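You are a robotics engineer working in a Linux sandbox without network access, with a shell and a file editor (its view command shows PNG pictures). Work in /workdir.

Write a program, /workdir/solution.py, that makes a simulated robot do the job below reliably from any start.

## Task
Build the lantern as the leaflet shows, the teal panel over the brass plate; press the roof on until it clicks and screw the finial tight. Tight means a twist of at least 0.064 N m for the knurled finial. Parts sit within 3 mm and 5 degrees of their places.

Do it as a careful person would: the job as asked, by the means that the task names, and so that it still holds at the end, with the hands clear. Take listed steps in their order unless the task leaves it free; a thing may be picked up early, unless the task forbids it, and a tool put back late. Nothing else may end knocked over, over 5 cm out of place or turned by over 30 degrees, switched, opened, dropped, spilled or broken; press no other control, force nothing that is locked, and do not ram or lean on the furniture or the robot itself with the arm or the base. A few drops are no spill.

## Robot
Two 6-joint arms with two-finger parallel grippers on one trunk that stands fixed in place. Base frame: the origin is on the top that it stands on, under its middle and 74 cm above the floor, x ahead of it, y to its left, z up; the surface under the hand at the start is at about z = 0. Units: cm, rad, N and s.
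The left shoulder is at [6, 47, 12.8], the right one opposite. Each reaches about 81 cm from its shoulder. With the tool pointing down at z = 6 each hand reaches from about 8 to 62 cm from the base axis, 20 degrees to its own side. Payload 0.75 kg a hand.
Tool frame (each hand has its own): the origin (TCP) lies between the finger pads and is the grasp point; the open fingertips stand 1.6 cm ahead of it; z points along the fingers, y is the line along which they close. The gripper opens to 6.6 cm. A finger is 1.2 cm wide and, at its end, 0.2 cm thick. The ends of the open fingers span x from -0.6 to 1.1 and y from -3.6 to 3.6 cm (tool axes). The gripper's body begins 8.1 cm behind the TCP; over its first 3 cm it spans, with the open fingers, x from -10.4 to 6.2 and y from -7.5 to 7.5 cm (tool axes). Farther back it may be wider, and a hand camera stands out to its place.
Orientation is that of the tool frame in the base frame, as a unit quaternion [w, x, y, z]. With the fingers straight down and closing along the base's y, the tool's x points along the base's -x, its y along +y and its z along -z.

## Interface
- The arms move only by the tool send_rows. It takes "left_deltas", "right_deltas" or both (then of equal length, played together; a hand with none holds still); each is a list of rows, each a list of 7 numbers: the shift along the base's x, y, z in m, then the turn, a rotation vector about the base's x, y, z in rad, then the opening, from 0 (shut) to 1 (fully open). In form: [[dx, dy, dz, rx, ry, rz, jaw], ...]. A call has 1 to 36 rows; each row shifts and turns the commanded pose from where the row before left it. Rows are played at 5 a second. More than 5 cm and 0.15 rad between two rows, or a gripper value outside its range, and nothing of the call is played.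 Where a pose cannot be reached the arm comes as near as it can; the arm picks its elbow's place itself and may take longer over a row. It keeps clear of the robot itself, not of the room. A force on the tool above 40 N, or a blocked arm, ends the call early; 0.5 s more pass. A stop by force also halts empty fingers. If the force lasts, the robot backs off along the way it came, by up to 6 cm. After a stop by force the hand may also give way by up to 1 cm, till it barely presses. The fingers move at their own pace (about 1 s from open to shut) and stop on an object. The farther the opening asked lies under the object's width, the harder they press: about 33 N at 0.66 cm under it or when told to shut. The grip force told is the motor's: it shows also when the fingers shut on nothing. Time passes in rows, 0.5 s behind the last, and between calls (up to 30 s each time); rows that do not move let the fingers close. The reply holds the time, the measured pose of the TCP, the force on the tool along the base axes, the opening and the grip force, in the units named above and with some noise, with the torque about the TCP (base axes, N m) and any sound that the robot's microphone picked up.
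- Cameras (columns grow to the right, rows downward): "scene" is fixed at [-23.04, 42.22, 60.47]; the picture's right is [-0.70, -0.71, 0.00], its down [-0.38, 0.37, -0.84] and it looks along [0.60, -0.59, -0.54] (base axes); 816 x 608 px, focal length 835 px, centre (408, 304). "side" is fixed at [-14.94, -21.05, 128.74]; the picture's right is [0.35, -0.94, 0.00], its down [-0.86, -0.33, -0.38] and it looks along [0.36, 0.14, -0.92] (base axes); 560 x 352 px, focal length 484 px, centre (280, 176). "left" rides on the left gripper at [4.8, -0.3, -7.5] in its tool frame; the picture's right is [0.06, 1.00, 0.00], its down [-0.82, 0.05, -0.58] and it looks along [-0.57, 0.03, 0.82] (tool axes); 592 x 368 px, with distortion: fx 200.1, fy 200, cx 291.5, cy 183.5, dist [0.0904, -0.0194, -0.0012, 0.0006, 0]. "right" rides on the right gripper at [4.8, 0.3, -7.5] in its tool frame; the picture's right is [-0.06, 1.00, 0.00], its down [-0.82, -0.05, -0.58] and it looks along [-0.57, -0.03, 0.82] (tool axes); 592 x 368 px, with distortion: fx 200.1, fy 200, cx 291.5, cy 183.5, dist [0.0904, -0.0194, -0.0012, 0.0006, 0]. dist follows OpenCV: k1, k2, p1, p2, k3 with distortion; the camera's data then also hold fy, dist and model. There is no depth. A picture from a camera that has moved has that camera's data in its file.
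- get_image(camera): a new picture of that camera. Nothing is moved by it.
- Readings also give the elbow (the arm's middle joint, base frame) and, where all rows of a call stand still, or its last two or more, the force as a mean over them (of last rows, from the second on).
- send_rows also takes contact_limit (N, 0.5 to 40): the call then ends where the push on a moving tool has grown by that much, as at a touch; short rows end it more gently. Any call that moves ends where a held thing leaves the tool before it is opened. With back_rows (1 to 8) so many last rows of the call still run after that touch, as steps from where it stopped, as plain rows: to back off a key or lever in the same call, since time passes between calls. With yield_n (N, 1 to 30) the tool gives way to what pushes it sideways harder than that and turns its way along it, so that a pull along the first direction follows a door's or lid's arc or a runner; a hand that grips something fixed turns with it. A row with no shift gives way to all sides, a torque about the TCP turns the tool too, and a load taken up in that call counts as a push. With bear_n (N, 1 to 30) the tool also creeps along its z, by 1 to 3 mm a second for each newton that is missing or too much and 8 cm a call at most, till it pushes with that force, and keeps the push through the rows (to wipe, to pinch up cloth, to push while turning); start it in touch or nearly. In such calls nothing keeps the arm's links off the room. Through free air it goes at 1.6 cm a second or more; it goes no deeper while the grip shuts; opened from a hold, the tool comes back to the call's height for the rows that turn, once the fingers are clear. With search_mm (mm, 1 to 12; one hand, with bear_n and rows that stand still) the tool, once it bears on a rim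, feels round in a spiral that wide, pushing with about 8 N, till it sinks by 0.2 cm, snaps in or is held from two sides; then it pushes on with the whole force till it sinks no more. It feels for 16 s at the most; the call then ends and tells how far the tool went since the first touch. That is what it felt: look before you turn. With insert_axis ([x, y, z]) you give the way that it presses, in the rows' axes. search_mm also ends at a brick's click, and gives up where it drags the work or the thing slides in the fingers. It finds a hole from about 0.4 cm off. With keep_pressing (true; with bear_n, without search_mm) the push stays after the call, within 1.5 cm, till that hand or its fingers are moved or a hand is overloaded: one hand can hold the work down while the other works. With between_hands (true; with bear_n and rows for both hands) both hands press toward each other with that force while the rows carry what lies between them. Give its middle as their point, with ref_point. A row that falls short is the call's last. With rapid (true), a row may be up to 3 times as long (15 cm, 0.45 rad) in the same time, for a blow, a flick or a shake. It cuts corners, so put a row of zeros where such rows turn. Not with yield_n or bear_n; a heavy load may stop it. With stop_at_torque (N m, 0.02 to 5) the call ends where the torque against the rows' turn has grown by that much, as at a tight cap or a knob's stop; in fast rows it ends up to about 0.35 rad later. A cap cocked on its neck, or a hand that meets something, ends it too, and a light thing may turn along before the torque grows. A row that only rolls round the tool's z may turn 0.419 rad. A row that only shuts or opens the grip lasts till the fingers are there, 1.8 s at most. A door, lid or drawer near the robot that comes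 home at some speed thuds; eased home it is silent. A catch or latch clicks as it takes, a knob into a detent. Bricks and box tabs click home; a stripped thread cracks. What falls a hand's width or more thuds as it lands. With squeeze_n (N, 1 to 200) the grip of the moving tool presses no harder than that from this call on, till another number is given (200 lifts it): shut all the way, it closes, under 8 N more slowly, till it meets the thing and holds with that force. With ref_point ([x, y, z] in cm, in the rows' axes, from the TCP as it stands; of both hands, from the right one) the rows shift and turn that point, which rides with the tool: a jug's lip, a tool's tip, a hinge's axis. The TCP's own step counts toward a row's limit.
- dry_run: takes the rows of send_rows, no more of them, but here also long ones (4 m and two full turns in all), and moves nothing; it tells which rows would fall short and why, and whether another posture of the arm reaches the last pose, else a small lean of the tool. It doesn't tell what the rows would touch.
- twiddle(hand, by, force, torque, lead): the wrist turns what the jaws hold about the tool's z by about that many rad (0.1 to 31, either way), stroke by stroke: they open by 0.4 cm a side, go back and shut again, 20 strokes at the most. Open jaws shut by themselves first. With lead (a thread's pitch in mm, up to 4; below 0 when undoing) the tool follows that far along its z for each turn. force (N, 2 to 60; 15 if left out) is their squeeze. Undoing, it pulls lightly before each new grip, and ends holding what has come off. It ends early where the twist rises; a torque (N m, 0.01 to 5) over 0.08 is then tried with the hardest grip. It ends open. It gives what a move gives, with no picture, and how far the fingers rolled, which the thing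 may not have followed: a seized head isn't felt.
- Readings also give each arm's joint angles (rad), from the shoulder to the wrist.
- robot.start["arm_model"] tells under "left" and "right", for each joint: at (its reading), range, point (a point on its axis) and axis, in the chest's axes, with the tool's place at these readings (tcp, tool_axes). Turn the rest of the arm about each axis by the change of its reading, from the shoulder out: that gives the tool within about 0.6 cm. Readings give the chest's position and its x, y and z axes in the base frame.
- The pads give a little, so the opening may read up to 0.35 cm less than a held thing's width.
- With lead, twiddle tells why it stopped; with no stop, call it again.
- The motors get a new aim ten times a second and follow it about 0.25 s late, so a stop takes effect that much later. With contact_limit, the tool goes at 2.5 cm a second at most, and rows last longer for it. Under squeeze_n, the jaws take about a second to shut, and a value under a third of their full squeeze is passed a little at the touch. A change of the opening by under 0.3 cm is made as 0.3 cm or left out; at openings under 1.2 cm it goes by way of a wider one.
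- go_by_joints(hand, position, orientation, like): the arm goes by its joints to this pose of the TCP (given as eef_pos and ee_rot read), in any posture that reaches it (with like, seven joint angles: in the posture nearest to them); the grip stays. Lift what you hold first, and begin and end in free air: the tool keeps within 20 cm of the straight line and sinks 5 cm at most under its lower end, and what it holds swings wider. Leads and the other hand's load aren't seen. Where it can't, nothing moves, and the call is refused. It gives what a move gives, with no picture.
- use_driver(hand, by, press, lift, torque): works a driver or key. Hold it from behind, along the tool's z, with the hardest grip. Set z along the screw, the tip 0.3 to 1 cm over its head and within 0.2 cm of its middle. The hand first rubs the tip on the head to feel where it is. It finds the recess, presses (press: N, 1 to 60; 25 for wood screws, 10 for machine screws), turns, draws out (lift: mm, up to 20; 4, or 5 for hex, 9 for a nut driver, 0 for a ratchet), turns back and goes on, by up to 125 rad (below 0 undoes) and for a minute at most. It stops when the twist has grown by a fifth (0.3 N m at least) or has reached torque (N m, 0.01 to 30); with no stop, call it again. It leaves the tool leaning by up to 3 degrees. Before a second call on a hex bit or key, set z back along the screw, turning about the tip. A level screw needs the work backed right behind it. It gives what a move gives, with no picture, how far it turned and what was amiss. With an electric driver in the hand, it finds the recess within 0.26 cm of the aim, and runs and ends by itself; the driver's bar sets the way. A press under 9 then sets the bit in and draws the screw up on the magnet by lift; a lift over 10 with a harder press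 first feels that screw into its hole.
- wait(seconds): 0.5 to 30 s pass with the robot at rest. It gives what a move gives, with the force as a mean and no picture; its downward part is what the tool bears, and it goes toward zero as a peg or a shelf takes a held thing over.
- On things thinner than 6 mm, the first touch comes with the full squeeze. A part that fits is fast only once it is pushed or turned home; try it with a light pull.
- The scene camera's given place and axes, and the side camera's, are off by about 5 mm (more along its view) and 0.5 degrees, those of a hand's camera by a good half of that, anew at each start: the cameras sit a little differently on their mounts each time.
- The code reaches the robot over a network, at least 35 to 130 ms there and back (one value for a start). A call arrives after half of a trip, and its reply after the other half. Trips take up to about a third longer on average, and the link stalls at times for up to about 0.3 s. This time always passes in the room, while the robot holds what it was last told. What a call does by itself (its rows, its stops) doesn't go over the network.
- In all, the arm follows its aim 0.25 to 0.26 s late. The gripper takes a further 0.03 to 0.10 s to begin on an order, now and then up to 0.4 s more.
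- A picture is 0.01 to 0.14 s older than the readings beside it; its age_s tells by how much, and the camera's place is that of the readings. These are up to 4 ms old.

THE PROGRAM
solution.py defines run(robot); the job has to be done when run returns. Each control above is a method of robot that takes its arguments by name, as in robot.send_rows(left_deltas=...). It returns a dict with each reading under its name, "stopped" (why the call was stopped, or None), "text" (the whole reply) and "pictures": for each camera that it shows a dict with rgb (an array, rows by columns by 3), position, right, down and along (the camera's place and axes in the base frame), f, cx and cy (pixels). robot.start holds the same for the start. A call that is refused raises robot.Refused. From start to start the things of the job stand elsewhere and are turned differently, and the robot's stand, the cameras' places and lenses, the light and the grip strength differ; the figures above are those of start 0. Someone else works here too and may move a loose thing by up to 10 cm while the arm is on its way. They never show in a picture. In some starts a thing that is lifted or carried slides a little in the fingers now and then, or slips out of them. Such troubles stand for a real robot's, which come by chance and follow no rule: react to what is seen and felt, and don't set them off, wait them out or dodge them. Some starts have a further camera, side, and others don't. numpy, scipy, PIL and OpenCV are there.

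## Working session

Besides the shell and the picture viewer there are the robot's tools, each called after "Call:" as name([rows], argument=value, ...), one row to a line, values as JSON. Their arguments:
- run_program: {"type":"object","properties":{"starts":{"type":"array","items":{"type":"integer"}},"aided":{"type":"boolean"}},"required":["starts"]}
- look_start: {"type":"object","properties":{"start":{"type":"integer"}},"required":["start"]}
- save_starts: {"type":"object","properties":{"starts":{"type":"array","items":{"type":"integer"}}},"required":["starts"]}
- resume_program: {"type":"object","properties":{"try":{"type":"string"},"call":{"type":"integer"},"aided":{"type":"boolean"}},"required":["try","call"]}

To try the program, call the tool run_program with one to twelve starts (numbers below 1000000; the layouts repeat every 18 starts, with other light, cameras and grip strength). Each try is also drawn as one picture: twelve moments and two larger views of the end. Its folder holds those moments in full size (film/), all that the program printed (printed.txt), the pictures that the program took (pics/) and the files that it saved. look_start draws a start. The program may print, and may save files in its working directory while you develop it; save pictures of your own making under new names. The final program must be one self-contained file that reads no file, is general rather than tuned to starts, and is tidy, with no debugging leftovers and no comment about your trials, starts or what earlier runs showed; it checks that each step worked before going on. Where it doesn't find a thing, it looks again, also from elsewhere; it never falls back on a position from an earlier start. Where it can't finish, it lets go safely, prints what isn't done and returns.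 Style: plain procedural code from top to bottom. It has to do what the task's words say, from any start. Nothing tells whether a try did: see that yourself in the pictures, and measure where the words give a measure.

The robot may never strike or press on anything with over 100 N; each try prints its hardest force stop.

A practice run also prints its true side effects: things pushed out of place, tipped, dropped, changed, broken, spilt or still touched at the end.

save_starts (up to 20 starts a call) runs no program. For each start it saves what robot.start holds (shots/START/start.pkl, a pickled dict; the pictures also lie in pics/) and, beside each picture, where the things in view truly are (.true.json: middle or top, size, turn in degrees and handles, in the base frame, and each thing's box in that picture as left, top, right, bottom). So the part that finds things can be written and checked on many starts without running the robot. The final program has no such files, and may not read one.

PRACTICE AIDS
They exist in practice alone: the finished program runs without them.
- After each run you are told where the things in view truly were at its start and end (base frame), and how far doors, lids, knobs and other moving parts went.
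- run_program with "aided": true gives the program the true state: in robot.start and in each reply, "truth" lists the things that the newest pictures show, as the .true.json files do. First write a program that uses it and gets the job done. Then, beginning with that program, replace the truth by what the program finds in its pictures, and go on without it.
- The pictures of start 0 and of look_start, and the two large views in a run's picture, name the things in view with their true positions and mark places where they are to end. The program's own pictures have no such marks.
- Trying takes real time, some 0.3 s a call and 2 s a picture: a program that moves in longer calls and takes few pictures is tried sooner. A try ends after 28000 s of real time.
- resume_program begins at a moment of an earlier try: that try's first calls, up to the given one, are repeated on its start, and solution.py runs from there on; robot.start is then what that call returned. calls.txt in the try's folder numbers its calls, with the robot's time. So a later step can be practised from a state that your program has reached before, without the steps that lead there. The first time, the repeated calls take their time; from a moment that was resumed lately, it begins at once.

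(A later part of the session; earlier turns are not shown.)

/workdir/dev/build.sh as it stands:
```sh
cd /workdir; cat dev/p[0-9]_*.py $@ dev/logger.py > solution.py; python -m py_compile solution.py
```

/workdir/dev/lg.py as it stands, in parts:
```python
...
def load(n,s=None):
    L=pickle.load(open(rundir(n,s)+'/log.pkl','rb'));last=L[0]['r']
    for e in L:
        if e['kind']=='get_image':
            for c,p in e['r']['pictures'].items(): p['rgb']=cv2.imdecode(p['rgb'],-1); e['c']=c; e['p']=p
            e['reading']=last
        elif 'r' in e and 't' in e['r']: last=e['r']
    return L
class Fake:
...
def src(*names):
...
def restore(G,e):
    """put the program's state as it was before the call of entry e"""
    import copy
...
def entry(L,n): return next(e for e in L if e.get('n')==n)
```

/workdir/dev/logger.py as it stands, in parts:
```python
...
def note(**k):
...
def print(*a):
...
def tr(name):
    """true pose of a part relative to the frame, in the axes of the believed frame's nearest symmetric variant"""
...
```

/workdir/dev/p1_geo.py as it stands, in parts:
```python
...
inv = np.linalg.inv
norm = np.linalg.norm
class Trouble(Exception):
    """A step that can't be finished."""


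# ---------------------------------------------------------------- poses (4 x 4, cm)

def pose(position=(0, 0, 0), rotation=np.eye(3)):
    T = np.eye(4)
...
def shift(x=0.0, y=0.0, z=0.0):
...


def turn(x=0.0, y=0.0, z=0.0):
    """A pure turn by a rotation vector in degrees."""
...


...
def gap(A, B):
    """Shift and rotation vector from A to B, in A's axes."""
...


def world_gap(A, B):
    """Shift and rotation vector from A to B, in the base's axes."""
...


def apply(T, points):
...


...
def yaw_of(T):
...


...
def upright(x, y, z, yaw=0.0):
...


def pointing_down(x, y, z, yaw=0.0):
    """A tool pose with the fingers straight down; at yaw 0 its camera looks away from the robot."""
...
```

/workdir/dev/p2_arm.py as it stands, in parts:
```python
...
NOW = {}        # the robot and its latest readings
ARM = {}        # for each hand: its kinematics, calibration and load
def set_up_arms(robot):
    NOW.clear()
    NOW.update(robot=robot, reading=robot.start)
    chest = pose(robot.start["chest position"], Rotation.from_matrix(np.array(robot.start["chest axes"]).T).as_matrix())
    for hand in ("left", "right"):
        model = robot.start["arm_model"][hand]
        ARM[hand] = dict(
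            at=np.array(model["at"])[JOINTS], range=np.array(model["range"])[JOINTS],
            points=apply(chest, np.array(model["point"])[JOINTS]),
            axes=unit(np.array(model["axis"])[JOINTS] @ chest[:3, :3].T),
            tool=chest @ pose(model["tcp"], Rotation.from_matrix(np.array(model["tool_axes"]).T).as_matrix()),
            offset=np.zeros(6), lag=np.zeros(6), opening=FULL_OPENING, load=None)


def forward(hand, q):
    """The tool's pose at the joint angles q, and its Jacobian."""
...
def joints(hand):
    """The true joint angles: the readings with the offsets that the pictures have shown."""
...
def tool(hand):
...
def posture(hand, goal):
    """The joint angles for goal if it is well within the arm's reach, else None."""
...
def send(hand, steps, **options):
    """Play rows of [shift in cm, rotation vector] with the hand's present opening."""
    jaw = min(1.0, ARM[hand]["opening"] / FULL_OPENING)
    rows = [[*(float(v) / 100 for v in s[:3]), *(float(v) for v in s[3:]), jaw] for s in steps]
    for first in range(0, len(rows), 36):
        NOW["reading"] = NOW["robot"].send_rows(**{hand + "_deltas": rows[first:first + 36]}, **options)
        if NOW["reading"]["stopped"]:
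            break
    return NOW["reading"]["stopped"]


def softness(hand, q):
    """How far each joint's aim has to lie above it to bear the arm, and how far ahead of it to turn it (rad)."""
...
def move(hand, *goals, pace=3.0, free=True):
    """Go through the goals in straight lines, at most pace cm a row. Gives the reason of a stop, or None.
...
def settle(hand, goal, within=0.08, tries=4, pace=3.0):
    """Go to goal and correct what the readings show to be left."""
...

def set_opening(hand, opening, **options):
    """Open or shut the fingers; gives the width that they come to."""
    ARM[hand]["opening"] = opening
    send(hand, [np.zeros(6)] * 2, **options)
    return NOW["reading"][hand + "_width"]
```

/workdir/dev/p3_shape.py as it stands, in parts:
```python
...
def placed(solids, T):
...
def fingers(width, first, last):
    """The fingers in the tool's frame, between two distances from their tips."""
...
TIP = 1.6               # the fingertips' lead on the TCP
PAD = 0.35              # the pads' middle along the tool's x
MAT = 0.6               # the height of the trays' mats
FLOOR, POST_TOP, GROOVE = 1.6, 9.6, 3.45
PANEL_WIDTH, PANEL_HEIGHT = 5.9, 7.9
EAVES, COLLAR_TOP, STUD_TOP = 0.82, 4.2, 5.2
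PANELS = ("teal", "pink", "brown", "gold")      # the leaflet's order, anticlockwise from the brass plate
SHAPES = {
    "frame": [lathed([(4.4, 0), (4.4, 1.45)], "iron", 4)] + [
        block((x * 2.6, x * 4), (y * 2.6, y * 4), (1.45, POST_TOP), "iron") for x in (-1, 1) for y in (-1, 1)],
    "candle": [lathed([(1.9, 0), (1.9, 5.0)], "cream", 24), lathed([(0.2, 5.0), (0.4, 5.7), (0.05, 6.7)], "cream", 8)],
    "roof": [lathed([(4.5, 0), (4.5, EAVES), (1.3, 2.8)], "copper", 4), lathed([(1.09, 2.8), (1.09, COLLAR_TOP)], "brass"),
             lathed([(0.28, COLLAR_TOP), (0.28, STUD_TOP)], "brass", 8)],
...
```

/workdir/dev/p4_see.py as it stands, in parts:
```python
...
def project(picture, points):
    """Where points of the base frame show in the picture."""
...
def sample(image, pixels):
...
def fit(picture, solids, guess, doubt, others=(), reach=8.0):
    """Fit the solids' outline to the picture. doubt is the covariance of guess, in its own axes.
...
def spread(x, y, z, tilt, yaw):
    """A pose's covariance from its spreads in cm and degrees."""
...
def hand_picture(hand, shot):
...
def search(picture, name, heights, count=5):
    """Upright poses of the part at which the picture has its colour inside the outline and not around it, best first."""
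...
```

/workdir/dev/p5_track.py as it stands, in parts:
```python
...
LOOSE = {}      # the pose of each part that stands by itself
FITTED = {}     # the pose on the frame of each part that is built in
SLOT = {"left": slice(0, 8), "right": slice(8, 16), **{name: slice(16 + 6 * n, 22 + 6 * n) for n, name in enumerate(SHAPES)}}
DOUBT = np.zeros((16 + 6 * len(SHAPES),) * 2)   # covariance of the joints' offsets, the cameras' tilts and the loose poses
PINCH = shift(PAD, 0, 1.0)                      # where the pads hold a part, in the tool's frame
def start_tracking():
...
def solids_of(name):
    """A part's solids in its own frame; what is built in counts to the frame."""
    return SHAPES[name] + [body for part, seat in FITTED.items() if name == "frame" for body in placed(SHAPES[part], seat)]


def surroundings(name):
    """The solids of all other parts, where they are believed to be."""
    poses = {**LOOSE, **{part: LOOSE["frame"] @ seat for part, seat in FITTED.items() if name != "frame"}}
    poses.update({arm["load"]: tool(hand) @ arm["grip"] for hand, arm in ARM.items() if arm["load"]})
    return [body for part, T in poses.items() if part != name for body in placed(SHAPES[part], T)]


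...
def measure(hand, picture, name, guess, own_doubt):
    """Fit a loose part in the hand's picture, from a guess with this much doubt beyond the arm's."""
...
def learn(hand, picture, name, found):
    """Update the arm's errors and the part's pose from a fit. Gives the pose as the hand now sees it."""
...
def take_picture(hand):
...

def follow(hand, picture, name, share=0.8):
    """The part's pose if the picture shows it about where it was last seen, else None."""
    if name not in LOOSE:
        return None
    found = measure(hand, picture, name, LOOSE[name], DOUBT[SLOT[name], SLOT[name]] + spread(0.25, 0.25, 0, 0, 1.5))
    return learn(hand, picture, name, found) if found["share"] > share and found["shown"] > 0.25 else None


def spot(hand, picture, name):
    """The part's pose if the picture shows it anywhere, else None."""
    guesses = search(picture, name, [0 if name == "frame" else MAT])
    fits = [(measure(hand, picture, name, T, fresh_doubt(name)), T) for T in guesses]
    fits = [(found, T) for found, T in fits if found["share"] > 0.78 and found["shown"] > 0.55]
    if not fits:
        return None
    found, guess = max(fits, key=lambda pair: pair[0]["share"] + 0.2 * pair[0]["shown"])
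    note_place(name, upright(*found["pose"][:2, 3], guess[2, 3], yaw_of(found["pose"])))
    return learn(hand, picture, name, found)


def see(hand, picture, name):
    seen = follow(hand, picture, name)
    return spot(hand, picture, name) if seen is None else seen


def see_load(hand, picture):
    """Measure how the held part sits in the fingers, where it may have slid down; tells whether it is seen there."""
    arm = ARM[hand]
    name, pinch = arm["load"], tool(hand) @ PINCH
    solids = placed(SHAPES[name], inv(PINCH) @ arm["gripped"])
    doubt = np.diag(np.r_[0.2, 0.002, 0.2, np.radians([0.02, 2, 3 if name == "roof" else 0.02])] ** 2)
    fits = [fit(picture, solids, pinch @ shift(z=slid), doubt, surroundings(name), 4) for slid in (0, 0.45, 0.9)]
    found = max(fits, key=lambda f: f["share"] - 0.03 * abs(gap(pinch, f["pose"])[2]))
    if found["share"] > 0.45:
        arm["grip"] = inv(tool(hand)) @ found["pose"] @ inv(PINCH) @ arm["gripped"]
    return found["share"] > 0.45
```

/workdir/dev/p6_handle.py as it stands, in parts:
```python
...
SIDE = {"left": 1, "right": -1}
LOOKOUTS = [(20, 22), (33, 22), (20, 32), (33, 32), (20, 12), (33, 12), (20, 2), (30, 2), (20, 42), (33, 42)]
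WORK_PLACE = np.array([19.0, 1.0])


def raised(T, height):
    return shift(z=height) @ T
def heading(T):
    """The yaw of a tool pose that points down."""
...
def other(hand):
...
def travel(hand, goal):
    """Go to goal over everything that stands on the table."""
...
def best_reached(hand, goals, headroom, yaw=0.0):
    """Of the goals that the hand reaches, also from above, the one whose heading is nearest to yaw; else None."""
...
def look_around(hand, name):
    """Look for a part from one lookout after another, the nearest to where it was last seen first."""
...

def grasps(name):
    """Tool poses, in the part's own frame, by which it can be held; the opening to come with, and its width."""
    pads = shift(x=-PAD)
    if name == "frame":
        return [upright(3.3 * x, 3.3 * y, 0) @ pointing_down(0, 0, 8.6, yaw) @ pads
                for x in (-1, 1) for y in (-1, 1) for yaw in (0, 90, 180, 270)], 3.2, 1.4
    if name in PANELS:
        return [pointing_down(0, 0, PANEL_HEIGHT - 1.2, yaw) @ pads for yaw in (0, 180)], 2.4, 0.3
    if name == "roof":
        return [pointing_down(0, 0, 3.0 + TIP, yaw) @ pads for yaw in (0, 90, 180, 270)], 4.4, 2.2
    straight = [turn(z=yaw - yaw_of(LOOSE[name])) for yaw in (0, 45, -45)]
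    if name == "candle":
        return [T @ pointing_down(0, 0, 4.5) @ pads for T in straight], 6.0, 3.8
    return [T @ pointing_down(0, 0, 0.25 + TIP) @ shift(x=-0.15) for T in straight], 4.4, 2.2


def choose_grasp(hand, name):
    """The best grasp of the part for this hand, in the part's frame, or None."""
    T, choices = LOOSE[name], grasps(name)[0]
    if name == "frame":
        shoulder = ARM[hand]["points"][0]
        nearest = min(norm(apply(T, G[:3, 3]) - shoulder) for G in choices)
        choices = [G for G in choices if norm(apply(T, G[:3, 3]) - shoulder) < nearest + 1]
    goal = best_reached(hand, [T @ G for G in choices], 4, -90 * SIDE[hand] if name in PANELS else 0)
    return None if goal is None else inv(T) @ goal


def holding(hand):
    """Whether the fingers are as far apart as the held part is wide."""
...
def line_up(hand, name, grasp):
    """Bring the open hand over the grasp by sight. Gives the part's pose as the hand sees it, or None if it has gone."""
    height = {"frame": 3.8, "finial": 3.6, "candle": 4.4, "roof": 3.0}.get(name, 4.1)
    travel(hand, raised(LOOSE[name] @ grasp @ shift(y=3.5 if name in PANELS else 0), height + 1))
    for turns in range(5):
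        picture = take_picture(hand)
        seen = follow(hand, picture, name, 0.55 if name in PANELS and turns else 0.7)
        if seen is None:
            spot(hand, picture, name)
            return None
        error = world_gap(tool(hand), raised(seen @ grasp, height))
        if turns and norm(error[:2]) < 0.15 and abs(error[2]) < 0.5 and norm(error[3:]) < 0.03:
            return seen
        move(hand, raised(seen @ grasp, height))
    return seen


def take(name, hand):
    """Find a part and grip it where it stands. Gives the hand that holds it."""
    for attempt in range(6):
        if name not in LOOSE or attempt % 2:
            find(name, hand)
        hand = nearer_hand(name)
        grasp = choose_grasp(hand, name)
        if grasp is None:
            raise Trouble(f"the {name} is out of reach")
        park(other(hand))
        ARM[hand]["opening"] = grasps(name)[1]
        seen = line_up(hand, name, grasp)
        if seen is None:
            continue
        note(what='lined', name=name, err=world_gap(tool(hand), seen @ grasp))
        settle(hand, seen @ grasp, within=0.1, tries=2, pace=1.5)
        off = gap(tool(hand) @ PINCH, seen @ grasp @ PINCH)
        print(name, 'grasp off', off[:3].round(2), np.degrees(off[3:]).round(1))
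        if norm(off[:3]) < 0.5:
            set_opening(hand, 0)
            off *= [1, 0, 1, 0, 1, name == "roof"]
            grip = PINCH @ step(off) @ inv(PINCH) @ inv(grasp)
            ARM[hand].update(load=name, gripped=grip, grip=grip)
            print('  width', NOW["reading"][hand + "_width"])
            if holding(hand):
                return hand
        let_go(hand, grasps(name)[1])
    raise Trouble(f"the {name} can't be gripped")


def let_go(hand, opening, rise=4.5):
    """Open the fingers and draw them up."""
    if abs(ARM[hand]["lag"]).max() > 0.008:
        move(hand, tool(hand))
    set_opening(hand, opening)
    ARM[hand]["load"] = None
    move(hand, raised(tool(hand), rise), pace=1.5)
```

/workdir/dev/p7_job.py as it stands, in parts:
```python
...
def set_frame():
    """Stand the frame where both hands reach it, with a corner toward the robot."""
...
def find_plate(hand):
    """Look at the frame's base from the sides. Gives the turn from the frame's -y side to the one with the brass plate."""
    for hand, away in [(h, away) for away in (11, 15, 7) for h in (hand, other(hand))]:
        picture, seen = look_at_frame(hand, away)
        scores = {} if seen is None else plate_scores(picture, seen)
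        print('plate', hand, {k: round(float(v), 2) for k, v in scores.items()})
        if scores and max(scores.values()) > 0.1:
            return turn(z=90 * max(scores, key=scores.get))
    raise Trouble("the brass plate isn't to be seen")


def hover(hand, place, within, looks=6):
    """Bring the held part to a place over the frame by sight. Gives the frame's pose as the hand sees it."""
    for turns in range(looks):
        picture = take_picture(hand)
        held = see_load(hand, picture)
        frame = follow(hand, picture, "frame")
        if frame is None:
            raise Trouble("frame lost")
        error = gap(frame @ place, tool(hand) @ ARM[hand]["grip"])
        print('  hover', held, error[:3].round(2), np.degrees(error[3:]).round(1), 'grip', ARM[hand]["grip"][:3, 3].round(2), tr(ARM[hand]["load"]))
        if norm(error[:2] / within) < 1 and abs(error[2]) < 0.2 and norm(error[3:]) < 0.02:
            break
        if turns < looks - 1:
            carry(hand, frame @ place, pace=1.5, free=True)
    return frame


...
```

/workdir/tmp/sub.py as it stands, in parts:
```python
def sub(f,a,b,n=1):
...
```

```bash
cd /workdir; cat > tmp/g7.py <<'E'
import sys; sys.path.insert(0,'dev')
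from lg import *
exec(src('p1_geo.py','p2_arm.py','p3_shape.py','p4_see.py','p5_track.py','dbg.py'))
for a in sys.argv[1:]:
    L=load(*map(int,a.split(':'))); set_up_arms(Fake(L[0]['r'])); last={}
    for e in L:
        if e['kind']=='get_image' and 'hover' in e['where'] and 'fit_panel' in e['where']: last[e['state']['ARM'][e['c']]['load']]=e
    for name,e in last.items():
        restore(globals(),e); h=e['c']; ARM[h].setdefault('gripped',ARM[h]['grip']); pic=hand_picture(h,e['p']); see_load(h,pic)
        G=ARM[h]['grip']; T=tool(h)@G; near=np.sign(G[0,0]); out=''
        for z in (1.0,4.0,7.0):
            ys=np.arange(-0.6,0.6,0.01)
            P=apply(tool(h),apply(G,[(near*2.95,0,z+dz) for dz in np.linspace(-.8,.8,9)])[:,None]+ys[None,:,None]*[0,1,0])
            v=sample(pic['light'],project(pic,P)).mean(0); s=norm(np.gradient(gaussian_filter1d(v,2,axis=0),axis=0),axis=1)
            lo=ys[20:55][s[20:55].argmax()]; hi=ys[65:100][s[65:100].argmax()]
            out+='  z%d %.2f %.2f mid %.3f'%(z,lo,hi,(lo+hi)/2)
        print(a,name,'cam y %.2f'%ARM[h]['mount'][1,3],out)
E
python tmp/g7.py 14:1 14:3 12:7 11:7
```

```text
14:1 teal cam y -0.38   z1 -0.13 0.21 mid 0.040  z4 -0.16 0.31 mid 0.075  z7 -0.18 0.37 mid 0.095
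14:3 teal cam y -0.06   z1 -0.18 0.31 mid 0.065  z4 -0.16 0.15 mid -0.005  z7 -0.35 0.38 mid 0.015
14:3 pink cam y -0.07   z1 -0.18 0.15 mid -0.015  z4 -0.16 0.16 mid 0.000  z7 -0.15 0.15 mid 0.000
14:3 brown cam y -0.07   z1 -0.16 0.14 mid -0.010  z4 -0.15 0.39 mid 0.120  z7 -0.15 0.27 mid 0.060
14:3 gold cam y -0.07   z1 -0.18 0.16 mid -0.010  z4 -0.15 0.15 mid 0.000  z7 -0.15 0.15 mid 0.000
12:7 teal cam y -0.27   z1 -0.20 0.14 mid -0.030  z4 -0.18 0.39 mid 0.105  z7 -0.16 0.36 mid 0.100
12:7 pink cam y -0.33   z1 -0.16 0.17 mid 0.005  z4 -0.22 0.39 mid 0.085  z7 -0.23 0.39 mid 0.080
12:7 brown cam y -0.34   z1 -0.18 0.16 mid -0.010  z4 -0.14 0.31 mid 0.085  z7 -0.16 0.16 mid 0.000
12:7 gold cam y -0.34   z1 -0.16 0.39 mid 0.115  z4 -0.19 0.24 mid 0.025  z7 -0.23 0.14 mid -0.045
11:7 teal cam y -0.29   z1 -0.27 0.08 mid -0.095  z4 -0.20 0.12 mid -0.040  z7 -0.17 0.16 mid -0.005
11:7 pink cam y -0.33   z1 -0.18 0.17 mid -0.005  z4 -0.23 0.38 mid 0.075  z7 -0.25 0.39 mid 0.070
11:7 brown cam y -0.34   z1 -0.23 0.08 mid -0.075  z4 -0.20 0.36 mid 0.080  z7 -0.17 0.21 mid 0.020
11:7 gold cam y -0.34   z1 -0.18 0.18 mid 0.000  z4 -0.20 0.27 mid 0.035  z7 -0.24 0.15 mid -0.045
```

```bash
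cd /workdir; cat > tmp/ed.py <<'E'
exec(open('/workdir/tmp/sub.py').read())
s=open('/workdir/dev/p5_track.py').read()
a=s.index('def see_load'); 
s=s[:a]+'''def see_load(hand, picture):
    """Measure how the held part sits in the fingers, where it may have slid or swung; tells whether it is seen there."""
    arm = ARM[hand]
    name, pinch = arm["load"], tool(hand) @ PINCH
    solids = placed(SHAPES[name], inv(PINCH) @ arm["gripped"])
    flat, swings = name in PANELS, (0, 12, -12) if name in PANELS else (0,)
    doubt = np.diag(np.r_[0.1 if flat else 0.04, 0.02, 0.2, np.radians([0.4 if flat else 0.02, 2, 3 if name == "roof" else 0.02])] ** 2)
    starts = [shift(z=slid) @ turn(y=swung) for slid in (0, 0.45, 0.9, -0.45) for swung in swings]
    fits = [fit(picture, solids, pinch @ start, doubt, surroundings(name), 4) for start in starts]
    known = tool(hand) @ arm["grip"] @ inv(arm["gripped"]) @ PINCH
    found = max(fits, key=lambda f: f["share"] - norm(gap(known, f["pose"]) * [0.06, 0, 0.06, 0, 0.3, 0]))
    if found["share"] > 0.45:
        arm["grip"] = inv(tool(hand)) @ found["pose"] @ inv(PINCH) @ arm["gripped"]
    NOW["share"] = found["share"]
    return found["share"] > 0.45


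'''
open('/workdir/dev/p5_track.py','w').write(s)
E
python tmp/ed.py; cat tmp/sub.py; cat > tmp/g8.py <<'E'
# replay see_load on all pictures with a load
import sys,time; sys.path.insert(0,'dev')
from lg import *
exec(src('p1_geo.py','p2_arm.py','p3_shape.py','p4_see.py','p5_track.py','dbg.py'))
for a in sys.argv[1:]:
    L=load(*map(int,a.split(':'))); set_up_arms(Fake(L[0]['r'])); keep={}
    for e in L:
        if e['kind']=='get_image' and e['state']['ARM'][e['c']]['load']:
            restore(globals(),e); h=e['c']; A=ARM[h]; name=A['load']
            if name not in keep: keep[name]=[A.get('gripped',A['grip']),A['grip']]; print('\n'+a,name,end=': ')
            A['gripped'],A['grip']=keep[name]
            pic=hand_picture(h,e['p']); t=time.time(); ok=see_load(h,pic); keep[name][1]=G=A['grip']
            c=apply(G,[np.sign(G[0,0])*2.95*(name in PANELS),0,0]); d=gap(A['gripped'],G)
            print('%d%s %.2f (%.2f %.2f %.2f) p%.0f |'%(e['n'],'h' if 'hover' in e['where'] else '',NOW['share'],*c,np.degrees(d[4])),end=' ')
print(time.time()-t)
E
python tmp/g8.py 14:1 14:3 12:7
```

```text
def sub(f,a,b,n=1):
    s=open('/workdir/dev/'+f).read(); assert s.count(a)>=1,(f,a); open('/workdir/dev/'+f,'w').write(s.replace(a,b) if n==0 else s.replace(a,b,n))

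14:1 candle: 30h 1.00 (0.27 -0.00 4.59) p-0 | 32h 1.00 (0.27 -0.01 4.60) p-0 | 34h 0.87 (0.25 -0.00 4.59) p-0 | 36 0.63 (0.28 -0.01 4.61) p0 | 
14:1 teal: 52h 0.91 (3.24 0.05 6.82) p0 | 54h 0.89 (3.25 0.08 6.81) p0 | 56h 0.89 (3.25 0.09 6.80) p-0 | 58h 0.86 (3.25 0.08 6.79) p0 | 60h 0.88 (3.23 0.10 7.04) p0 | 62 0.96 (3.43 0.16 6.69) p-2 | 64 0.88 (3.47 0.16 6.82) p-2 | 66 0.87 (4.35 0.09 6.07) p-12 | 
14:3 candle: 31h 0.93 (0.41 -0.01 4.42) p0 | 33h 0.97 (0.40 -0.01 4.44) p1 | 35h 0.76 (0.40 -0.02 4.40) p0 | 37 0.59 (0.41 -0.02 4.39) p0 | 
14:3 teal: 55h 0.91 (3.55 -0.01 6.72) p-1 | 57h 0.91 (3.55 -0.01 6.72) p-1 | 59 0.94 (3.49 -0.01 6.77) p-0 | 61 0.94 (3.48 -0.01 6.77) p0 | 63 1.00 (3.54 -0.00 6.68) p-0 | 65 1.00 (3.44 -0.00 6.70) p0 | 
14:3 pink: 82h 1.00 (3.42 -0.01 6.67) p-0 | 84h 0.98 (3.42 -0.01 6.62) p-0 | 86h 1.00 (3.42 -0.01 6.67) p-0 | 88 1.00 (3.43 -0.00 6.65) p-0 | 90 1.00 (3.46 -0.01 6.60) p-0 | 92 1.00 (3.44 -0.01 6.62) p-0 | 94 1.00 (3.39 -0.00 6.59) p0 | 
14:3 brown: 108h 0.96 (3.36 -0.01 6.88) p0 | 110h 0.85 (3.36 -0.01 6.88) p0 | 112 0.85 (3.44 -0.02 6.82) p-1 | 114 0.92 (3.40 -0.01 6.90) p-0 | 116 1.00 (3.40 -0.01 6.91) p-0 | 118 0.96 (3.37 -0.00 7.10) p0 | 
14:3 gold: 135h 0.99 (3.27 -0.01 7.01) p-1 | 137h 0.98 (3.27 -0.01 7.01) p-1 | 139h 1.00 (3.27 -0.01 7.02) p-1 | 141 0.98 (3.25 -0.02 7.02) p-1 | 143 1.00 (3.17 -0.02 7.14) p-0 | 145 1.00 (3.16 -0.00 7.14) p0 | 147 1.00 (3.16 -0.00 7.33) p-0 | 
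14:3 roof: 166h 1.00 (0.25 -0.01 4.45) p0 | 171 1.00 (0.25 -0.00 4.44) p0 | 173 0.99 (0.25 -0.01 4.44) p0 | 175 0.98 (0.52 -0.06 4.38) p-0 | 177 0.96 (0.54 -0.09 4.36) p-0 | 
14:3 finial: 221h 0.95 (0.25 -0.01 1.81) p-0 | 223h 0.82 (0.22 -0.01 1.89) p1 | 225h 0.88 (0.22 -0.01 1.88) p1 | 227h 0.77 (0.23 -0.01 1.80) p-1 | 229h 0.94 (0.22 -0.01 1.84) p-0 | 231h 0.93 (0.23 -0.00 1.76) p-1 | 233 0.88 (0.22 -0.01 1.89) p1 | 235 0.84 (0.22 -0.01 1.88) p1 | 
12:7 candle: 29h 0.96 (0.38 0.00 4.44) p-0 | 31h 0.98 (0.38 0.00 4.44) p-0 | 33h 0.93 (0.35 -0.00 4.41) p-1 | 35h 1.00 (0.37 -0.00 4.42) p-1 | 37h 0.93 (0.36 -0.00 4.44) p-0 | 39h 0.94 (0.36 0.00 4.44) p-1 | 41 0.80 (0.33 0.00 4.42) p-1 | 
12:7 teal: 63h 0.96 (3.57 0.10 7.67) p-1 | 65h 0.91 (3.56 0.09 7.68) p-1 | 67h 0.94 (3.57 0.09 7.67) p-1 | 69h 0.95 (3.30 0.11 7.92) p1 | 71 0.87 (3.33 0.10 7.88) p1 | 73 0.94 (3.41 0.10 7.77) p1 | 75 0.97 (3.46 0.11 7.74) p0 | 77 1.00 (3.45 0.10 7.71) p-0 | 
12:7 pink: 89h 0.99 (3.34 -0.03 7.74) p-0 | 91h 0.89 (3.32 0.00 7.76) p0 | 93h 0.97 (3.32 0.00 7.76) p0 | 95h 1.00 (3.34 0.00 7.69) p0 | 97h 1.00 (3.33 0.00 7.75) p-0 | 99h 0.95 (3.34 0.01 7.68) p0 | 102 0.96 (3.41 0.00 7.64) p-1 | 104 1.00 (3.40 0.00 7.65) p-0 | 106 0.96 (3.41 0.00 7.62) p-1 | 108 1.00 (3.33 0.01 7.80) p0 | 
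12:7 brown: 125h 0.88 (3.54 0.11 7.74) p-1 | 127h 0.89 (3.50 0.11 7.77) p-0 | 129h 0.96 (3.41 0.13 8.43) p1 | 131h 0.97 (3.41 0.13 8.43) p1 | 133 0.95 (3.32 0.14 8.57) p1 | 135 0.89 (3.38 0.14 8.46) p1 | 137 0.86 (3.37 0.13 8.62) p1 | 139 1.00 (3.34 0.11 8.25) p0 | 
12:7 gold: 152h 0.97 (3.39 0.01 7.74) p-0 | 154h 0.99 (3.38 0.01 7.75) p-0 | 156h 0.98 (3.39 0.01 7.75) p-0 | 158h 0.99 (3.41 0.01 7.75) p-0 | 160h 0.97 (3.39 0.02 7.74) p-0 | 162 0.97 (3.38 0.01 7.76) p-0 | 164 0.99 (3.38 0.01 7.77) p-0 | 166 0.97 (3.36 0.03 7.78) p-0 | 168 1.00 (3.29 0.00 8.12) p-0 | 
12:7 roof: 184h 0.98 (0.19 -0.00 4.59) p-0 | 186 1.00 (0.22 -0.00 4.58) p-0 | 188 1.00 (0.22 -0.01 4.58) p0 | 190 1.00 (0.25 -0.03 4.58) p0 | 192 0.97 (0.36 -0.10 4.55) p0 | 194 0.94 (0.42 -0.12 4.44) p0 | 
12:7 finial: 208h 0.95 (0.18 -0.00 2.07) p1 | 210h 0.95 (0.17 0.00 2.08) p1 | 212 1.00 (0.17 -0.00 2.07) p1 | 214 0.86 (0.23 0.03 1.74) p2 | 216 0.61 (0.18 0.00 1.98) p0 | 218 0.00 (0.18 0.00 1.98) p0 | 220 0.00 (0.18 0.00 1.98) p0 | 0.1565999984741211
```

```bash
cd /workdir; cat > tmp/ed.py <<'E'
exec(open('/workdir/tmp/sub.py').read())
sub('p1_geo.py','''    """A step that can't be finished."""
''','''    """A step that can't be finished."""


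class Slipped(Trouble):
    """The held part has left the fingers."""
''')
sub('p2_arm.py','''        if NOW["reading"]["stopped"]:
            break
    return NOW["reading"]["stopped"]
''','''        NOW["heard"] += NOW["reading"].get("heard") or ""
        if NOW["reading"]["stopped"]:
            break
    if ARM[hand]["load"] and not holding(hand):
        raise Slipped(f"the {ARM[hand]['load']} slipped out of the fingers")
    return NOW["reading"]["stopped"]
''')
sub('p2_arm.py','reading=robot.start)','reading=robot.start, heard="")')
sub('p2_arm.py','''def set_opening(hand, opening, **options):
    """Open or shut the fingers; gives the width that they come to."""
    ARM[hand]["opening"] = opening
    send(hand, [np.zeros(6)] * 2, **options)
    return NOW["reading"][hand + "_width"]
''','''def set_opening(hand, opening):
    ARM[hand]["opening"] = opening
    send(hand, [np.zeros(6)] * 2)


def roll(hand, angle, rate=0.145, **options):
    """Roll the tool about its own z, by the wrist alone; clockwise from above where the angle is positive."""
    q = joints(hand)
    axis = forward(hand, q - ARM[hand]["offset"] + softness(hand, q)[0])[0][:3, 2]
    count = int(abs(angle) / rate) + 1
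    return send(hand, [np.r_[0, 0, 0, axis * angle / count]] * count, **options)


def ease_off(hand, force):
    """Take back the depth to which the aim has crept in bearing down with this force."""
    send(hand, [np.r_[0, 0, 0.2 + 0.04 * force, 0, 0, 0]] * 2)
''')
sub('p5_track.py','''    """A part's solids in its own frame; what is built in counts to the frame."""
''','''    """The solids by which a part is seen, in its own frame: the frame by all that is built in, and at last by its roof."""
    if name == "frame" and "roof" in FITTED:
        return placed(SHAPES["roof"][:1], FITTED["roof"])
''')
sub('p5_track.py','''if name != "frame"}}''','''if name != "frame" or part == "finial"}}''')
sub('p5_track.py','def follow(hand, picture, name, share=0.8):','def follow(hand, picture, name, turned=1.5):')
sub('p5_track.py','''    found = measure(hand, picture, name, LOOSE[name], DOUBT[SLOT[name], SLOT[name]] + spread(0.25, 0.25, 0, 0, 1.5))
    return learn(hand, picture, name, found) if found["share"] > share and found["shown"] > 0.25 else None
''','''    found = measure(hand, picture, name, LOOSE[name], DOUBT[SLOT[name], SLOT[name]] + spread(0.25, 0.25, 0, 0, turned))
    enough = 0.72 if name in ("frame", "roof") else 0.55
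    return learn(hand, picture, name, found) if found["share"] > enough and found["shown"] > 0.25 else None
''')
sub('p5_track.py','''    guesses = search(picture, name, [0 if name == "frame" else MAT])
''','''    if name == "frame" and "roof" in FITTED:
        guesses = [T @ inv(FITTED["roof"]) for T in search(picture, "roof", [FITTED["roof"][2, 3]])]
    else:
        guesses = search(picture, name, [0 if name == "frame" else MAT])
    if name == "frame" and name in LOOSE:       # it has four like sides: keep them as they were
        guesses = [T @ turn(z=90 * round((yaw_of(LOOSE[name]) - yaw_of(T)) / 90)) for T in guesses]
''')
sub('p5_track.py','''found["share"] > 0.78 and''','''found["share"] > (0.65 if name == "finial" else 0.78) and''')
sub('p5_track.py','''def see_load(''','''def see_seat(hand, picture, name, frame):
    """How far off its seat the picture shows a part that is built in, or None where it doesn't show it."""
    seat = frame @ FITTED[name]
    found = fit(picture, SHAPES[name], seat, spread(0.05, 0.05, 0.3, 0.3, 0.5), surroundings(name), 5)
    NOW["share"] = found["share"], found["shown"]
    return gap(seat, found["pose"])[:3] if found["share"] > 0.45 else None


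def see_load(''')
sub('p6_handle.py','follow(hand, picture, name, 0.55 if name in PANELS and turns else 0.7)','follow(hand, picture, name)')
sub('p6_handle.py','''    if abs(ARM[hand]["lag"]).max() > 0.008:
        move(hand, tool(hand))
    set_opening(hand, opening)
    ARM[hand]["load"] = None
''','''    ARM[hand]["load"] = None
    if abs(ARM[hand]["lag"]).max() > 0.008:
        move(hand, tool(hand))
    set_opening(hand, opening)
''')
sub('p6_handle.py',"""        note(what='lined', name=name, err=world_gap(tool(hand), seen @ grasp))
""","")
sub('p6_handle.py',"""        print(name, 'grasp off', off[:3].round(2), np.degrees(off[3:]).round(1))
""","")
sub('p6_handle.py',"""            print('  width', NOW["reading"][hand + "_width"])
""","""            print(name, 'attempt', attempt, 'off', off[:3].round(2), 'width', NOW["reading"][hand + "_width"])
""")
E
python tmp/ed.py; python - <<'E'
import sys; sys.path.insert(0,'dev')
from lg import *
L=load(14,3); r=entry(L,176)['r']; print({k:v for k,v in r.items() if not k.startswith(('left','right','text','truth','pict','chest'))})
E
```

```text
{'stopped': None, 't': 263.4, 'heard': 'snap'}
```

```bash
cd /workdir; python - <<'E'
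s=open('/workdir/dev/p7_job.py').read()
a=s.index('def hover')
s=s[:a]+'''def see_frame(hand, picture):
    """The frame's pose as the hand sees it; where this picture doesn't show it, it is looked for."""
    frame = see(hand, picture, "frame")
    if frame is None:
        print('frame lost')
        here = inv(LOOSE["frame"]) @ tool(hand)
        if not look_around(hand, "frame"):
            raise Trouble("the frame isn't to be found")
        travel(hand, LOOSE["frame"] @ here)
    return LOOSE["frame"] if frame is None else frame


def hover(hand, place, within, looks=6):
    """Bring the held part to a place over the frame by sight. Gives the frame's pose as the hand sees it."""
    for turns in range(looks):
        picture = take_picture(hand)
        held = see_load(hand, picture)
        frame = see_frame(hand, picture)
        error = gap(frame @ place, tool(hand) @ ARM[hand]["grip"])
        if turns == looks - 1 or (norm(error[:2] / within) < 1 and abs(error[2]) < 0.25 and norm(error[3:]) < 0.025):
            print('  hover', turns, held, error[:3].round(2), 'grip', ARM[hand]["grip"][:3, 3].round(2), tr(ARM[hand]["load"]))
            return frame
        carry(hand, frame @ place, pace=1.5)


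def carry(hand, *places, pace, free=True):
    """Move the held part through the places."""
    move(hand, *(T @ inv(ARM[hand]["grip"]) for T in places), pace=pace, free=free)


def lower(hand, *places, pace=0.4):
    """Move the held part through places where it may meet something. Gives how far it is held up above the last one."""
    carry(hand, *places, pace=pace, free=False)
    see_load(hand, take_picture(hand))
    corners = SHAPES[ARM[hand]["load"]][0]["corners"]
    high = apply(tool(hand) @ ARM[hand]["grip"] - places[-1], corners)[:, 2].max()
    print('  lower %.2f' % high, tr(ARM[hand]["load"]))
    return high


def choose_seat(hand, seats, headroom, yaw=0.0):
    frame, grip = LOOSE["frame"], ARM[hand]["grip"]
    goal = best_reached(hand, [frame @ seat @ inv(grip) for seat in seats], headroom, yaw)
    if goal is None:
        raise Trouble("the frame is out of reach")
    return inv(frame) @ goal @ grip


def leave(hand, seat, opening, rise):
    """Let go of the held part on its seat, and see that it stays there."""
    name = ARM[hand]["load"]
    FITTED[name] = seat
    let_go(hand, opening, rise)
    picture = take_picture(hand)
    off = see_seat(hand, picture, name, see_frame(hand, picture))
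    print('  left', name, None if off is None else off.round(2), np.round(NOW["share"], 2), tr(name))


def fit_candle(hand):
    own = yaw_of(tool(hand) @ ARM[hand]["grip"]) - heading(tool(hand))
    seat = choose_seat(hand, [upright(0, 0, FLOOR, yaw + own) for yaw in (0, 90, 180, 270)], 10, 20)
    travel(hand, LOOSE["frame"] @ raised(seat, 9.5) @ inv(ARM[hand]["grip"]))
    frame = hover(hand, raised(seat, 9.2), 0.3)
    for _ in range(4):
        carry(hand, frame @ raised(seat, 0.9), pace=1.5)
        frame = hover(hand, raised(seat, 0.9), 0.12)
        if lower(hand, frame @ seat) < 0.25:
            return leave(hand, seat, 5.0, 8)
    raise Trouble("the candle doesn't go into its ring")


def fit_panel(hand, side):
    """Slide the held panel down the grooves; it leans at first, so that one corner enters after the other."""
    seat = choose_seat(hand, [side @ upright(0, -GROOVE, FLOOR, yaw) for yaw in (0, 180)], 9)
    near = np.sign(ARM[hand]["grip"][0, 0])     # which end of the panel is under the camera

    def leaning(lean, inward, depth):
        corner = shift(x=near * PANEL_WIDTH / 2)
        return seat @ shift(-near * inward, 0, POST_TOP - FLOOR - depth) @ corner @ turn(y=near * lean) @ inv(corner)

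    travel(hand, LOOSE["frame"] @ leaning(8, 0.2, -1.2) @ inv(ARM[hand]["grip"]))
    for _ in range(6):
        frame = hover(hand, leaning(8, 0.2, -0.5), (0.2, 0.08))
        if (lower(hand, frame @ leaning(8, 0.2, 0.55)) < 0.4
                and lower(hand, frame @ leaning(8, -0.15, 0.55), frame @ leaning(0, -0.05, 2.0)) < 0.9
                and any(lower(hand, frame @ seat, pace=0.8) < 0.45 for _ in range(2))):
            return leave(hand, seat, 1.8, 4.5)
        bottom = apply(tool(hand) @ ARM[hand]["grip"], SHAPES["teal"][0]["corners"])[:, 2].min()
        move(hand, raised(tool(hand), POST_TOP + 0.8 - bottom), pace=0.8)
    raise Trouble(f"the {ARM[hand]['load']} panel doesn't go into its grooves")


def fit_roof(hand):
    """Set the held roof on the posts and press it until it clicks. It hides the frame, so that is sighted from beside it."""
    seat = choose_seat(hand, [upright(0, 0, POST_TOP - 0.6, yaw) for yaw in (0, 90, 180, 270)], 3, 20)
    for _ in range(4):
        aside = shift(*(LOOSE["frame"] @ seat @ inv(ARM[hand]["grip"]))[:3, 1] * 11)
        aside[:3, 3] *= np.sign(aside[1, 3]) * SIDE[hand]
        place = inv(LOOSE["frame"]) @ aside @ LOOSE["frame"] @ raised(seat, 1.6)
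        travel(hand, LOOSE["frame"] @ place @ inv(ARM[hand]["grip"]))
        frame = hover(hand, place, 0.5)
        settle(hand, frame @ raised(seat, 1.2) @ inv(ARM[hand]["grip"]))
        NOW["heard"] = ""
        if lower(hand, frame @ seat) < 0.5:
            for force in (20, 26, 30, 33):
                send(hand, [np.zeros(6)] * 10, bear_n=force)
                if NOW["heard"]:
                    break
            print('  pressed', force, NOW["heard"])
            ease_off(hand, force)
        if "snap" in NOW["heard"] or "click" in NOW["heard"]:
            return leave(hand, seat, 4.0, 4.5)
        move(hand, raised(tool(hand), 2), pace=0.8)
    raise Trouble("the roof doesn't click home")


def over_stud(hand, frame, height):
    """The tool's pose on the lantern's axis, with the wrist wound back for a stroke."""
    goal = pointing_down(*frame[:2, 3], frame[2, 3] + height)
    if posture(hand, goal) is None:
        raise Trouble("the lantern is out of reach")
    return goal @ turn(z=np.degrees(-STROKE / 2 - posture(hand, goal)[5]))


def fit_finial(hand):
    """Set the held finial on the stud and give it a first stroke."""
    bottom = FITTED["roof"][2, 3] + COLLAR_TOP + THREAD
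    held = over_stud(hand, LOOSE["frame"], bottom + 2) @ ARM[hand]["grip"]
    seat = upright(0, 0, bottom, yaw_of(inv(LOOSE["frame"]) @ held))
    travel(hand, LOOSE["frame"] @ raised(seat, 1.5) @ inv(ARM[hand]["grip"]))
    for _ in range(8):
        frame = hover(hand, raised(seat, 0.85), 0.08)
        if lower(hand, frame @ raised(seat, -0.1), pace=0.25) < 0.3:
            FITTED["finial"] = seat
            ARM[hand]["load"] = None
            roll(hand, STROKE, bear_n=4)
            take_picture(hand)
            print('  first', tr('finial'))
            ease_off(hand, 4)
            return
        move(hand, raised(tool(hand), 0.8), pace=0.8)
    raise Trouble("the finial doesn't go onto its stud")


def regrip_finial(hand):
    """Open, wind the wrist back and grip the finial anew by sight. Gives how far it still stands above the collar."""
    set_opening(hand, 3.8)
    roll(hand, -STROKE / 2 - joints(hand)[5], 0.4)
    for turns in range(5):
        picture = take_picture(hand)
        frame = follow(hand, picture, "frame", turned=8)
        frame = see_frame(hand, picture) if frame is None else frame
        off = see_seat(hand, picture, "finial", frame)
        if off is not None:
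            FITTED["finial"] = raised(FITTED["finial"], off[2])
        goal = over_stud(hand, frame, FITTED["finial"][2, 3] + 0.75 + TIP) @ shift(x=-0.05)
        error = world_gap(tool(hand), goal)
        if turns == 4 or (norm(error[:2]) < 0.15 and abs(error[2]) < 0.25):
            break
        move(hand, goal)
    print('  regrip', turns, 'z %.2f' % FITTED["finial"][2, 3], np.round(NOW["share"], 2), tr('finial'))
    set_opening(hand, 0)
    return FITTED["finial"][2, 3] - FITTED["roof"][2, 3] - COLLAR_TOP


def tighten_finial(hand):
    for _ in range(14):
        left = regrip_finial(hand)
        before = joints(hand)[5]
        stopped = roll(hand, STROKE, bear_n=6, stop_at_torque=0.1)
        r = NOW["reading"]
        print('  stroke %.2f' % (joints(hand)[5] - before), 'M', r[hand + "_moment"][2], 'w', r[hand + "_width"], 'z %.2f' % tool(hand)[2, 3])
        if stopped:
            return
        ease_off(hand, 6)


def build_in(name, fit_part, *arguments):
    """Fetch a part and fit it; where it slips from the fingers on the way, fetch it again."""
    for _ in range(4):
        try:
            hand = take(name, "left" if name in PANELS else "right")
            del LOOSE[name]
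            move(hand, raised(tool(hand), 2.5), pace=0.8)
            fit_part(hand, *arguments)
            return hand
        except Slipped as slip:
            print(slip)
            raise


STROKE = 5.0
THREAD = 0.7


def run(robot):
    set_up_arms(robot)
    start_tracking()
    for hand in ARM:
        see(hand, hand_picture(hand, robot.start["pictures"][hand]), "frame")
    front = find_plate(set_frame())
    build_in("candle", fit_candle)
    for n, name in enumerate(PANELS):
        build_in(name, fit_panel, front @ turn(z=90 * n))
    build_in("roof", fit_roof)
    hand = build_in("finial", fit_finial)
    tighten_finial(hand)
'''
open('/workdir/dev/p7_job.py','w').write(s)
exec(open('/workdir/tmp/sub.py').read())
sub('p6_handle.py','pointing_down(0, 0, 0.25 + TIP) @ shift(x=-0.15)','pointing_down(0, 0, 0.55 + TIP) @ shift(x=-0.1)')
sub('p6_handle.py','"finial": 3.6,','"finial": 3.3,')
sub('p7_job.py',"""        print('plate', hand, {k: round(float(v), 2) for k, v in scores.items()})
""","")
E
sh dev/build.sh
```

```text
(no output)
```

Call:
run_program(starts=[1,4], aided=true)

```text
start 1: the program ran to its end; ended at 61 s after 34 calls; force stops 0; side effects: lan candle is still touched; picture: runs/023_start1/film.png
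truly, at the start (base frame, cm): lantern frame middle [29.9, -2.0, 4.8], turned -14.0 degrees; teal lantern panel middle [36.4, 24.1, 4.5], turned -95.0 degrees; pink lantern panel middle [26.2, 25.0, 4.5], turned -95.0 degrees; brown lantern panel middle [41.1, 23.7, 4.5], turned -95.0 degrees; gold lantern panel middle [31.2, 24.5, 4.5], turned -95.0 degrees; battery candle middle [28.9, -18.4, 3.9], turned -87.0 degrees; lantern roof middle [39.2, -24.9, 3.2], turned -87.0 degrees; knurled finial middle [28.8, -27.4, 2.1], turned -87.0 degrees; panel tray middle [33.8, 24.3, 0.9], turned -95.0 degrees; lantern tray middle [34.7, -24.1, 0.6], turned -87.0 degrees; fretwork lantern leaflet middle [60.5, -0.8, 13.3], turned -92.0 degrees; pink t-shirt middle [31.5, 50.7, 2.2], its own corners (two of the hem, then the upper outer ends) [[33.8, 45.6, 0.3], [30.9, 51.1, 0.2], [37.7, 53.9, 0.1], [20.0, 46.3, 0.2]], the middle of its top edge [28.0, 55.2, 0.2], 22% lying open
truly, at the end (base frame, cm): lantern frame middle [19.2, 1.3, 4.8], turned -45.0 degrees; teal lantern panel middle [36.4, 24.1, 4.5], turned -95.0 degrees; pink lantern panel middle [26.2, 25.0, 4.5], turned -95.0 degrees; brown lantern panel middle [41.1, 23.7, 4.5], turned -95.0 degrees; gold lantern panel middle [31.2, 24.5, 4.5], turned -95.0 degrees; battery candle middle [31.8, -19.0, 6.2], turned -87.0 degrees; lantern roof middle [39.2, -24.9, 3.2], turned -87.0 degrees; knurled finial middle [28.8, -27.4, 2.1], turned -87.0 degrees; lantern tray middle [34.7, -24.1, 0.6], turned -87.0 degrees; panel tray middle [33.8, 24.3, 0.9], turned -95.0 degrees; pink t-shirt middle [31.5, 50.7, 2.2], its own corners (two of the hem, then the upper outer ends) [[33.8, 45.6, 0.3], [30.9, 51.1,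 0.2], [37.7, 53.9, 0.1], [20.0, 46.3, 0.2]], the middle of its top edge [28.0, 55.2, 0.2], 22% lying open; fretwork lantern leaflet middle [60.5, -0.8, 13.3], turned -92.0 degrees
  8 frame attempt 0 off [-0.08 -0.    0.1 ] width 1.36
 16 frame at [18.86  0.87 -0.01] 44.9 True
 33 candle attempt 1 off [ 0.01 -0.    0.12] width 3.66
Traceback (most recent call last):
  File "solution.py", line 1105, in run
    _run(_Logged(robot))
    ~~~~^^^^^^^^^^^^^^^^
  File "solution.py", line 1065, in run
    build_in("candle", fit_candle)
    ~~~~~~~~^^^^^^^^^^^^^^^^^^^^^^
  File "solution.py", line 1047, in build_in
    move(hand, raised(tool(hand), 2.5), pace=0.8)
    ~~~~^^^^^^^^^^^^^^^^^^^^^^^^^^^^^^^^^^^^^^^^^
  File "solution.py", line 208, in move
    stopped = send(hand, steps)
  File "solution.py", line 162, in send
    if ARM[hand]["load"] and not holding(hand):
                                 ~~~~~~~^^^^^^
  File "solution.py", line 751, in holding
    return abs(NOW["reading"][hand + "_width"] + 0.1 - grasps(ARM[hand]["load"])[2]) < 0.17
                                                       ~~~~~~^^^^^^^^^^^^^^^^^^^
  File "solution.py", line 732, in grasps
    straight = [turn(z=yaw - yaw_of(LOOSE[name])) for yaw in (0, 45, -45)]
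                                    ~~~~~^^^^^^
KeyError: 'candle'
 34 real 30 s, cpu 7 s

start 4: the program ran to its end; ended at 50 s after 29 calls; force stops 0; side effects: lan candle is still touched; picture: runs/023_start4/film.png
truly, at the start (base frame, cm): lantern frame middle [26.0, 0.7, 4.8], turned 66.0 degrees; teal lantern panel middle [37.9, 23.0, 4.5], turned -91.0 degrees; pink lantern panel middle [27.6, 23.1, 4.5], turned -91.0 degrees; brown lantern panel middle [42.6, 22.9, 4.5], turned -91.0 degrees; gold lantern panel middle [32.6, 23.0, 4.5], turned -91.0 degrees; battery candle middle [28.6, -21.1, 3.9], turned -84.0 degrees; lantern roof middle [39.2, -27.1, 3.2], turned -84.0 degrees; knurled finial middle [28.9, -30.1, 2.1], turned -84.0 degrees; lantern tray middle [34.6, -26.6, 0.6], turned -84.0 degrees; panel tray middle [35.3, 23.0, 0.9], turned -91.0 degrees; fretwork lantern leaflet middle [61.6, -5.0, 13.3], turned -90.0 degrees; pink t-shirt middle [31.5, 50.7, 2.2], its own corners (two of the hem, then the upper outer ends) [[33.8, 45.7, 0.3], [30.9, 51.1, 0.2], [37.7, 54.0, 0.1], [20.0, 46.3, 0.2]], the middle of its top edge [28.0, 55.2, 0.2], 22% lying open
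truly, at the end (base frame, cm): lantern frame middle [18.5, 1.1, 4.8], turned 44.0 degrees; teal lantern panel middle [37.9, 23.0, 4.5], turned -91.0 degrees; pink lantern panel middle [27.6, 23.1, 4.5], turned -91.0 degrees; brown lantern panel middle [42.6, 22.9, 4.5], turned -91.0 degrees; gold lantern panel middle [32.6, 23.0, 4.5], turned -91.0 degrees; battery candle middle [28.5, -21.2, 6.4], turned -84.0 degrees; lantern roof middle [39.2, -27.1, 3.2], turned -84.0 degrees; knurled finial middle [28.9, -30.1, 2.1], turned -84.0 degrees; lantern tray middle [34.6, -26.6, 0.6], turned -84.0 degrees; panel tray middle [35.3, 23.0, 0.9], turned -91.0 degrees; pink t-shirt middle [31.5, 50.7, 2.2], its own corners (two of the hem, then the upper outer ends) [[33.8, 45.7, 0.3], [30.9, 51.1, 0.2], [37.7, 54.0, 0.1], [20.0, 46.3, 0.2]], the middle of its top edge [28.0, 55.2, 0.2], 22% lying open; fretwork lantern leaflet middle [61.6, -5.0, 13.3], turned -90.0 degrees
  8 frame attempt 0 off [-0.05  0.   -0.19] width 1.36
 16 frame at [19.02  1.51 -0.02] 44.8 True
 28 candle attempt 0 off [ 0.01  0.   -0.07] width 3.63
Traceback (most recent call last):
  File "solution.py", line 1105, in run
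    _run(_Logged(robot))
    ~~~~^^^^^^^^^^^^^^^^
  File "solution.py", line 1065, in run
    build_in("candle", fit_candle)
    ~~~~~~~~^^^^^^^^^^^^^^^^^^^^^^
  File "solution.py", line 1047, in build_in
    move(hand, raised(tool(hand), 2.5), pace=0.8)
    ~~~~^^^^^^^^^^^^^^^^^^^^^^^^^^^^^^^^^^^^^^^^^
  File "solution.py", line 208, in move
    stopped = send(hand, steps)
  File "solution.py", line 162, in send
    if ARM[hand]["load"] and not holding(hand):
                                 ~~~~~~~^^^^^^
  File "solution.py", line 751, in holding
    return abs(NOW["reading"][hand + "_width"] + 0.1 - grasps(ARM[hand]["load"])[2]) < 0.17
                                                       ~~~~~~^^^^^^^^^^^^^^^^^^^
  File "solution.py", line 732, in grasps
    straight = [turn(z=yaw - yaw_of(LOOSE[name])) for yaw in (0, 45, -45)]
                                    ~~~~~^^^^^^
KeyError: 'candle'
 29 real 24 s, cpu 5 s
```

```bash
cd /workdir; cat > tmp/ed.py <<'E'
exec(open('/workdir/tmp/sub.py').read())
s=open('/workdir/dev/p6_handle.py').read()
a=s.index('def grasps'); b=s.index('def choose_grasp')
s=s[:a]+'''def grasps(name):
    """Tool poses, in the part's own frame, by which it can be held."""
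    pads = shift(x=-PAD)
    if name == "frame":
        return [upright(3.3 * x, 3.3 * y, 0) @ pointing_down(0, 0, 8.6, yaw) @ pads
                for x in (-1, 1) for y in (-1, 1) for yaw in (0, 90, 180, 270)]
    if name in PANELS:
        return [pointing_down(0, 0, PANEL_HEIGHT - 1.2, yaw) @ pads for yaw in (0, 180)]
    if name == "roof":
        return [pointing_down(0, 0, 3.0 + TIP, yaw) @ pads for yaw in (0, 90, 180, 270)]
    straight = [turn(z=yaw - yaw_of(LOOSE[name])) for yaw in (0, 45, -45)]
    if name == "candle":
        return [T @ pointing_down(0, 0, 4.5) @ pads for T in straight]
    return [T @ pointing_down(0, 0, 0.55 + TIP) @ shift(x=-0.1) for T in straight]


'''+s[b:]
s=s.replace('grasps(name)[0]','grasps(name)').replace('grasps(name)[1]','OPENING[name]').replace('grasps(ARM[hand]["load"])[2]','WIDTH[ARM[hand]["load"]]')
s=s.replace('''WORK_PLACE = np.array([19.0, 1.0])
''','''WORK_PLACE = np.array([19.0, 1.0])
WIDTH = {"frame": 1.4, "candle": 3.75, "roof": 2.15, "finial": 2.15, **dict.fromkeys(PANELS, 0.3)}     # where it is gripped
OPENING = {"frame": 3.2, "candle": 6.0, "roof": 4.4, "finial": 4.4, **dict.fromkeys(PANELS, 2.4)}      # to come with
''')
open('/workdir/dev/p6_handle.py','w').write(s)
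E
python tmp/ed.py; sh dev/build.sh
```

```text
(no output)
```

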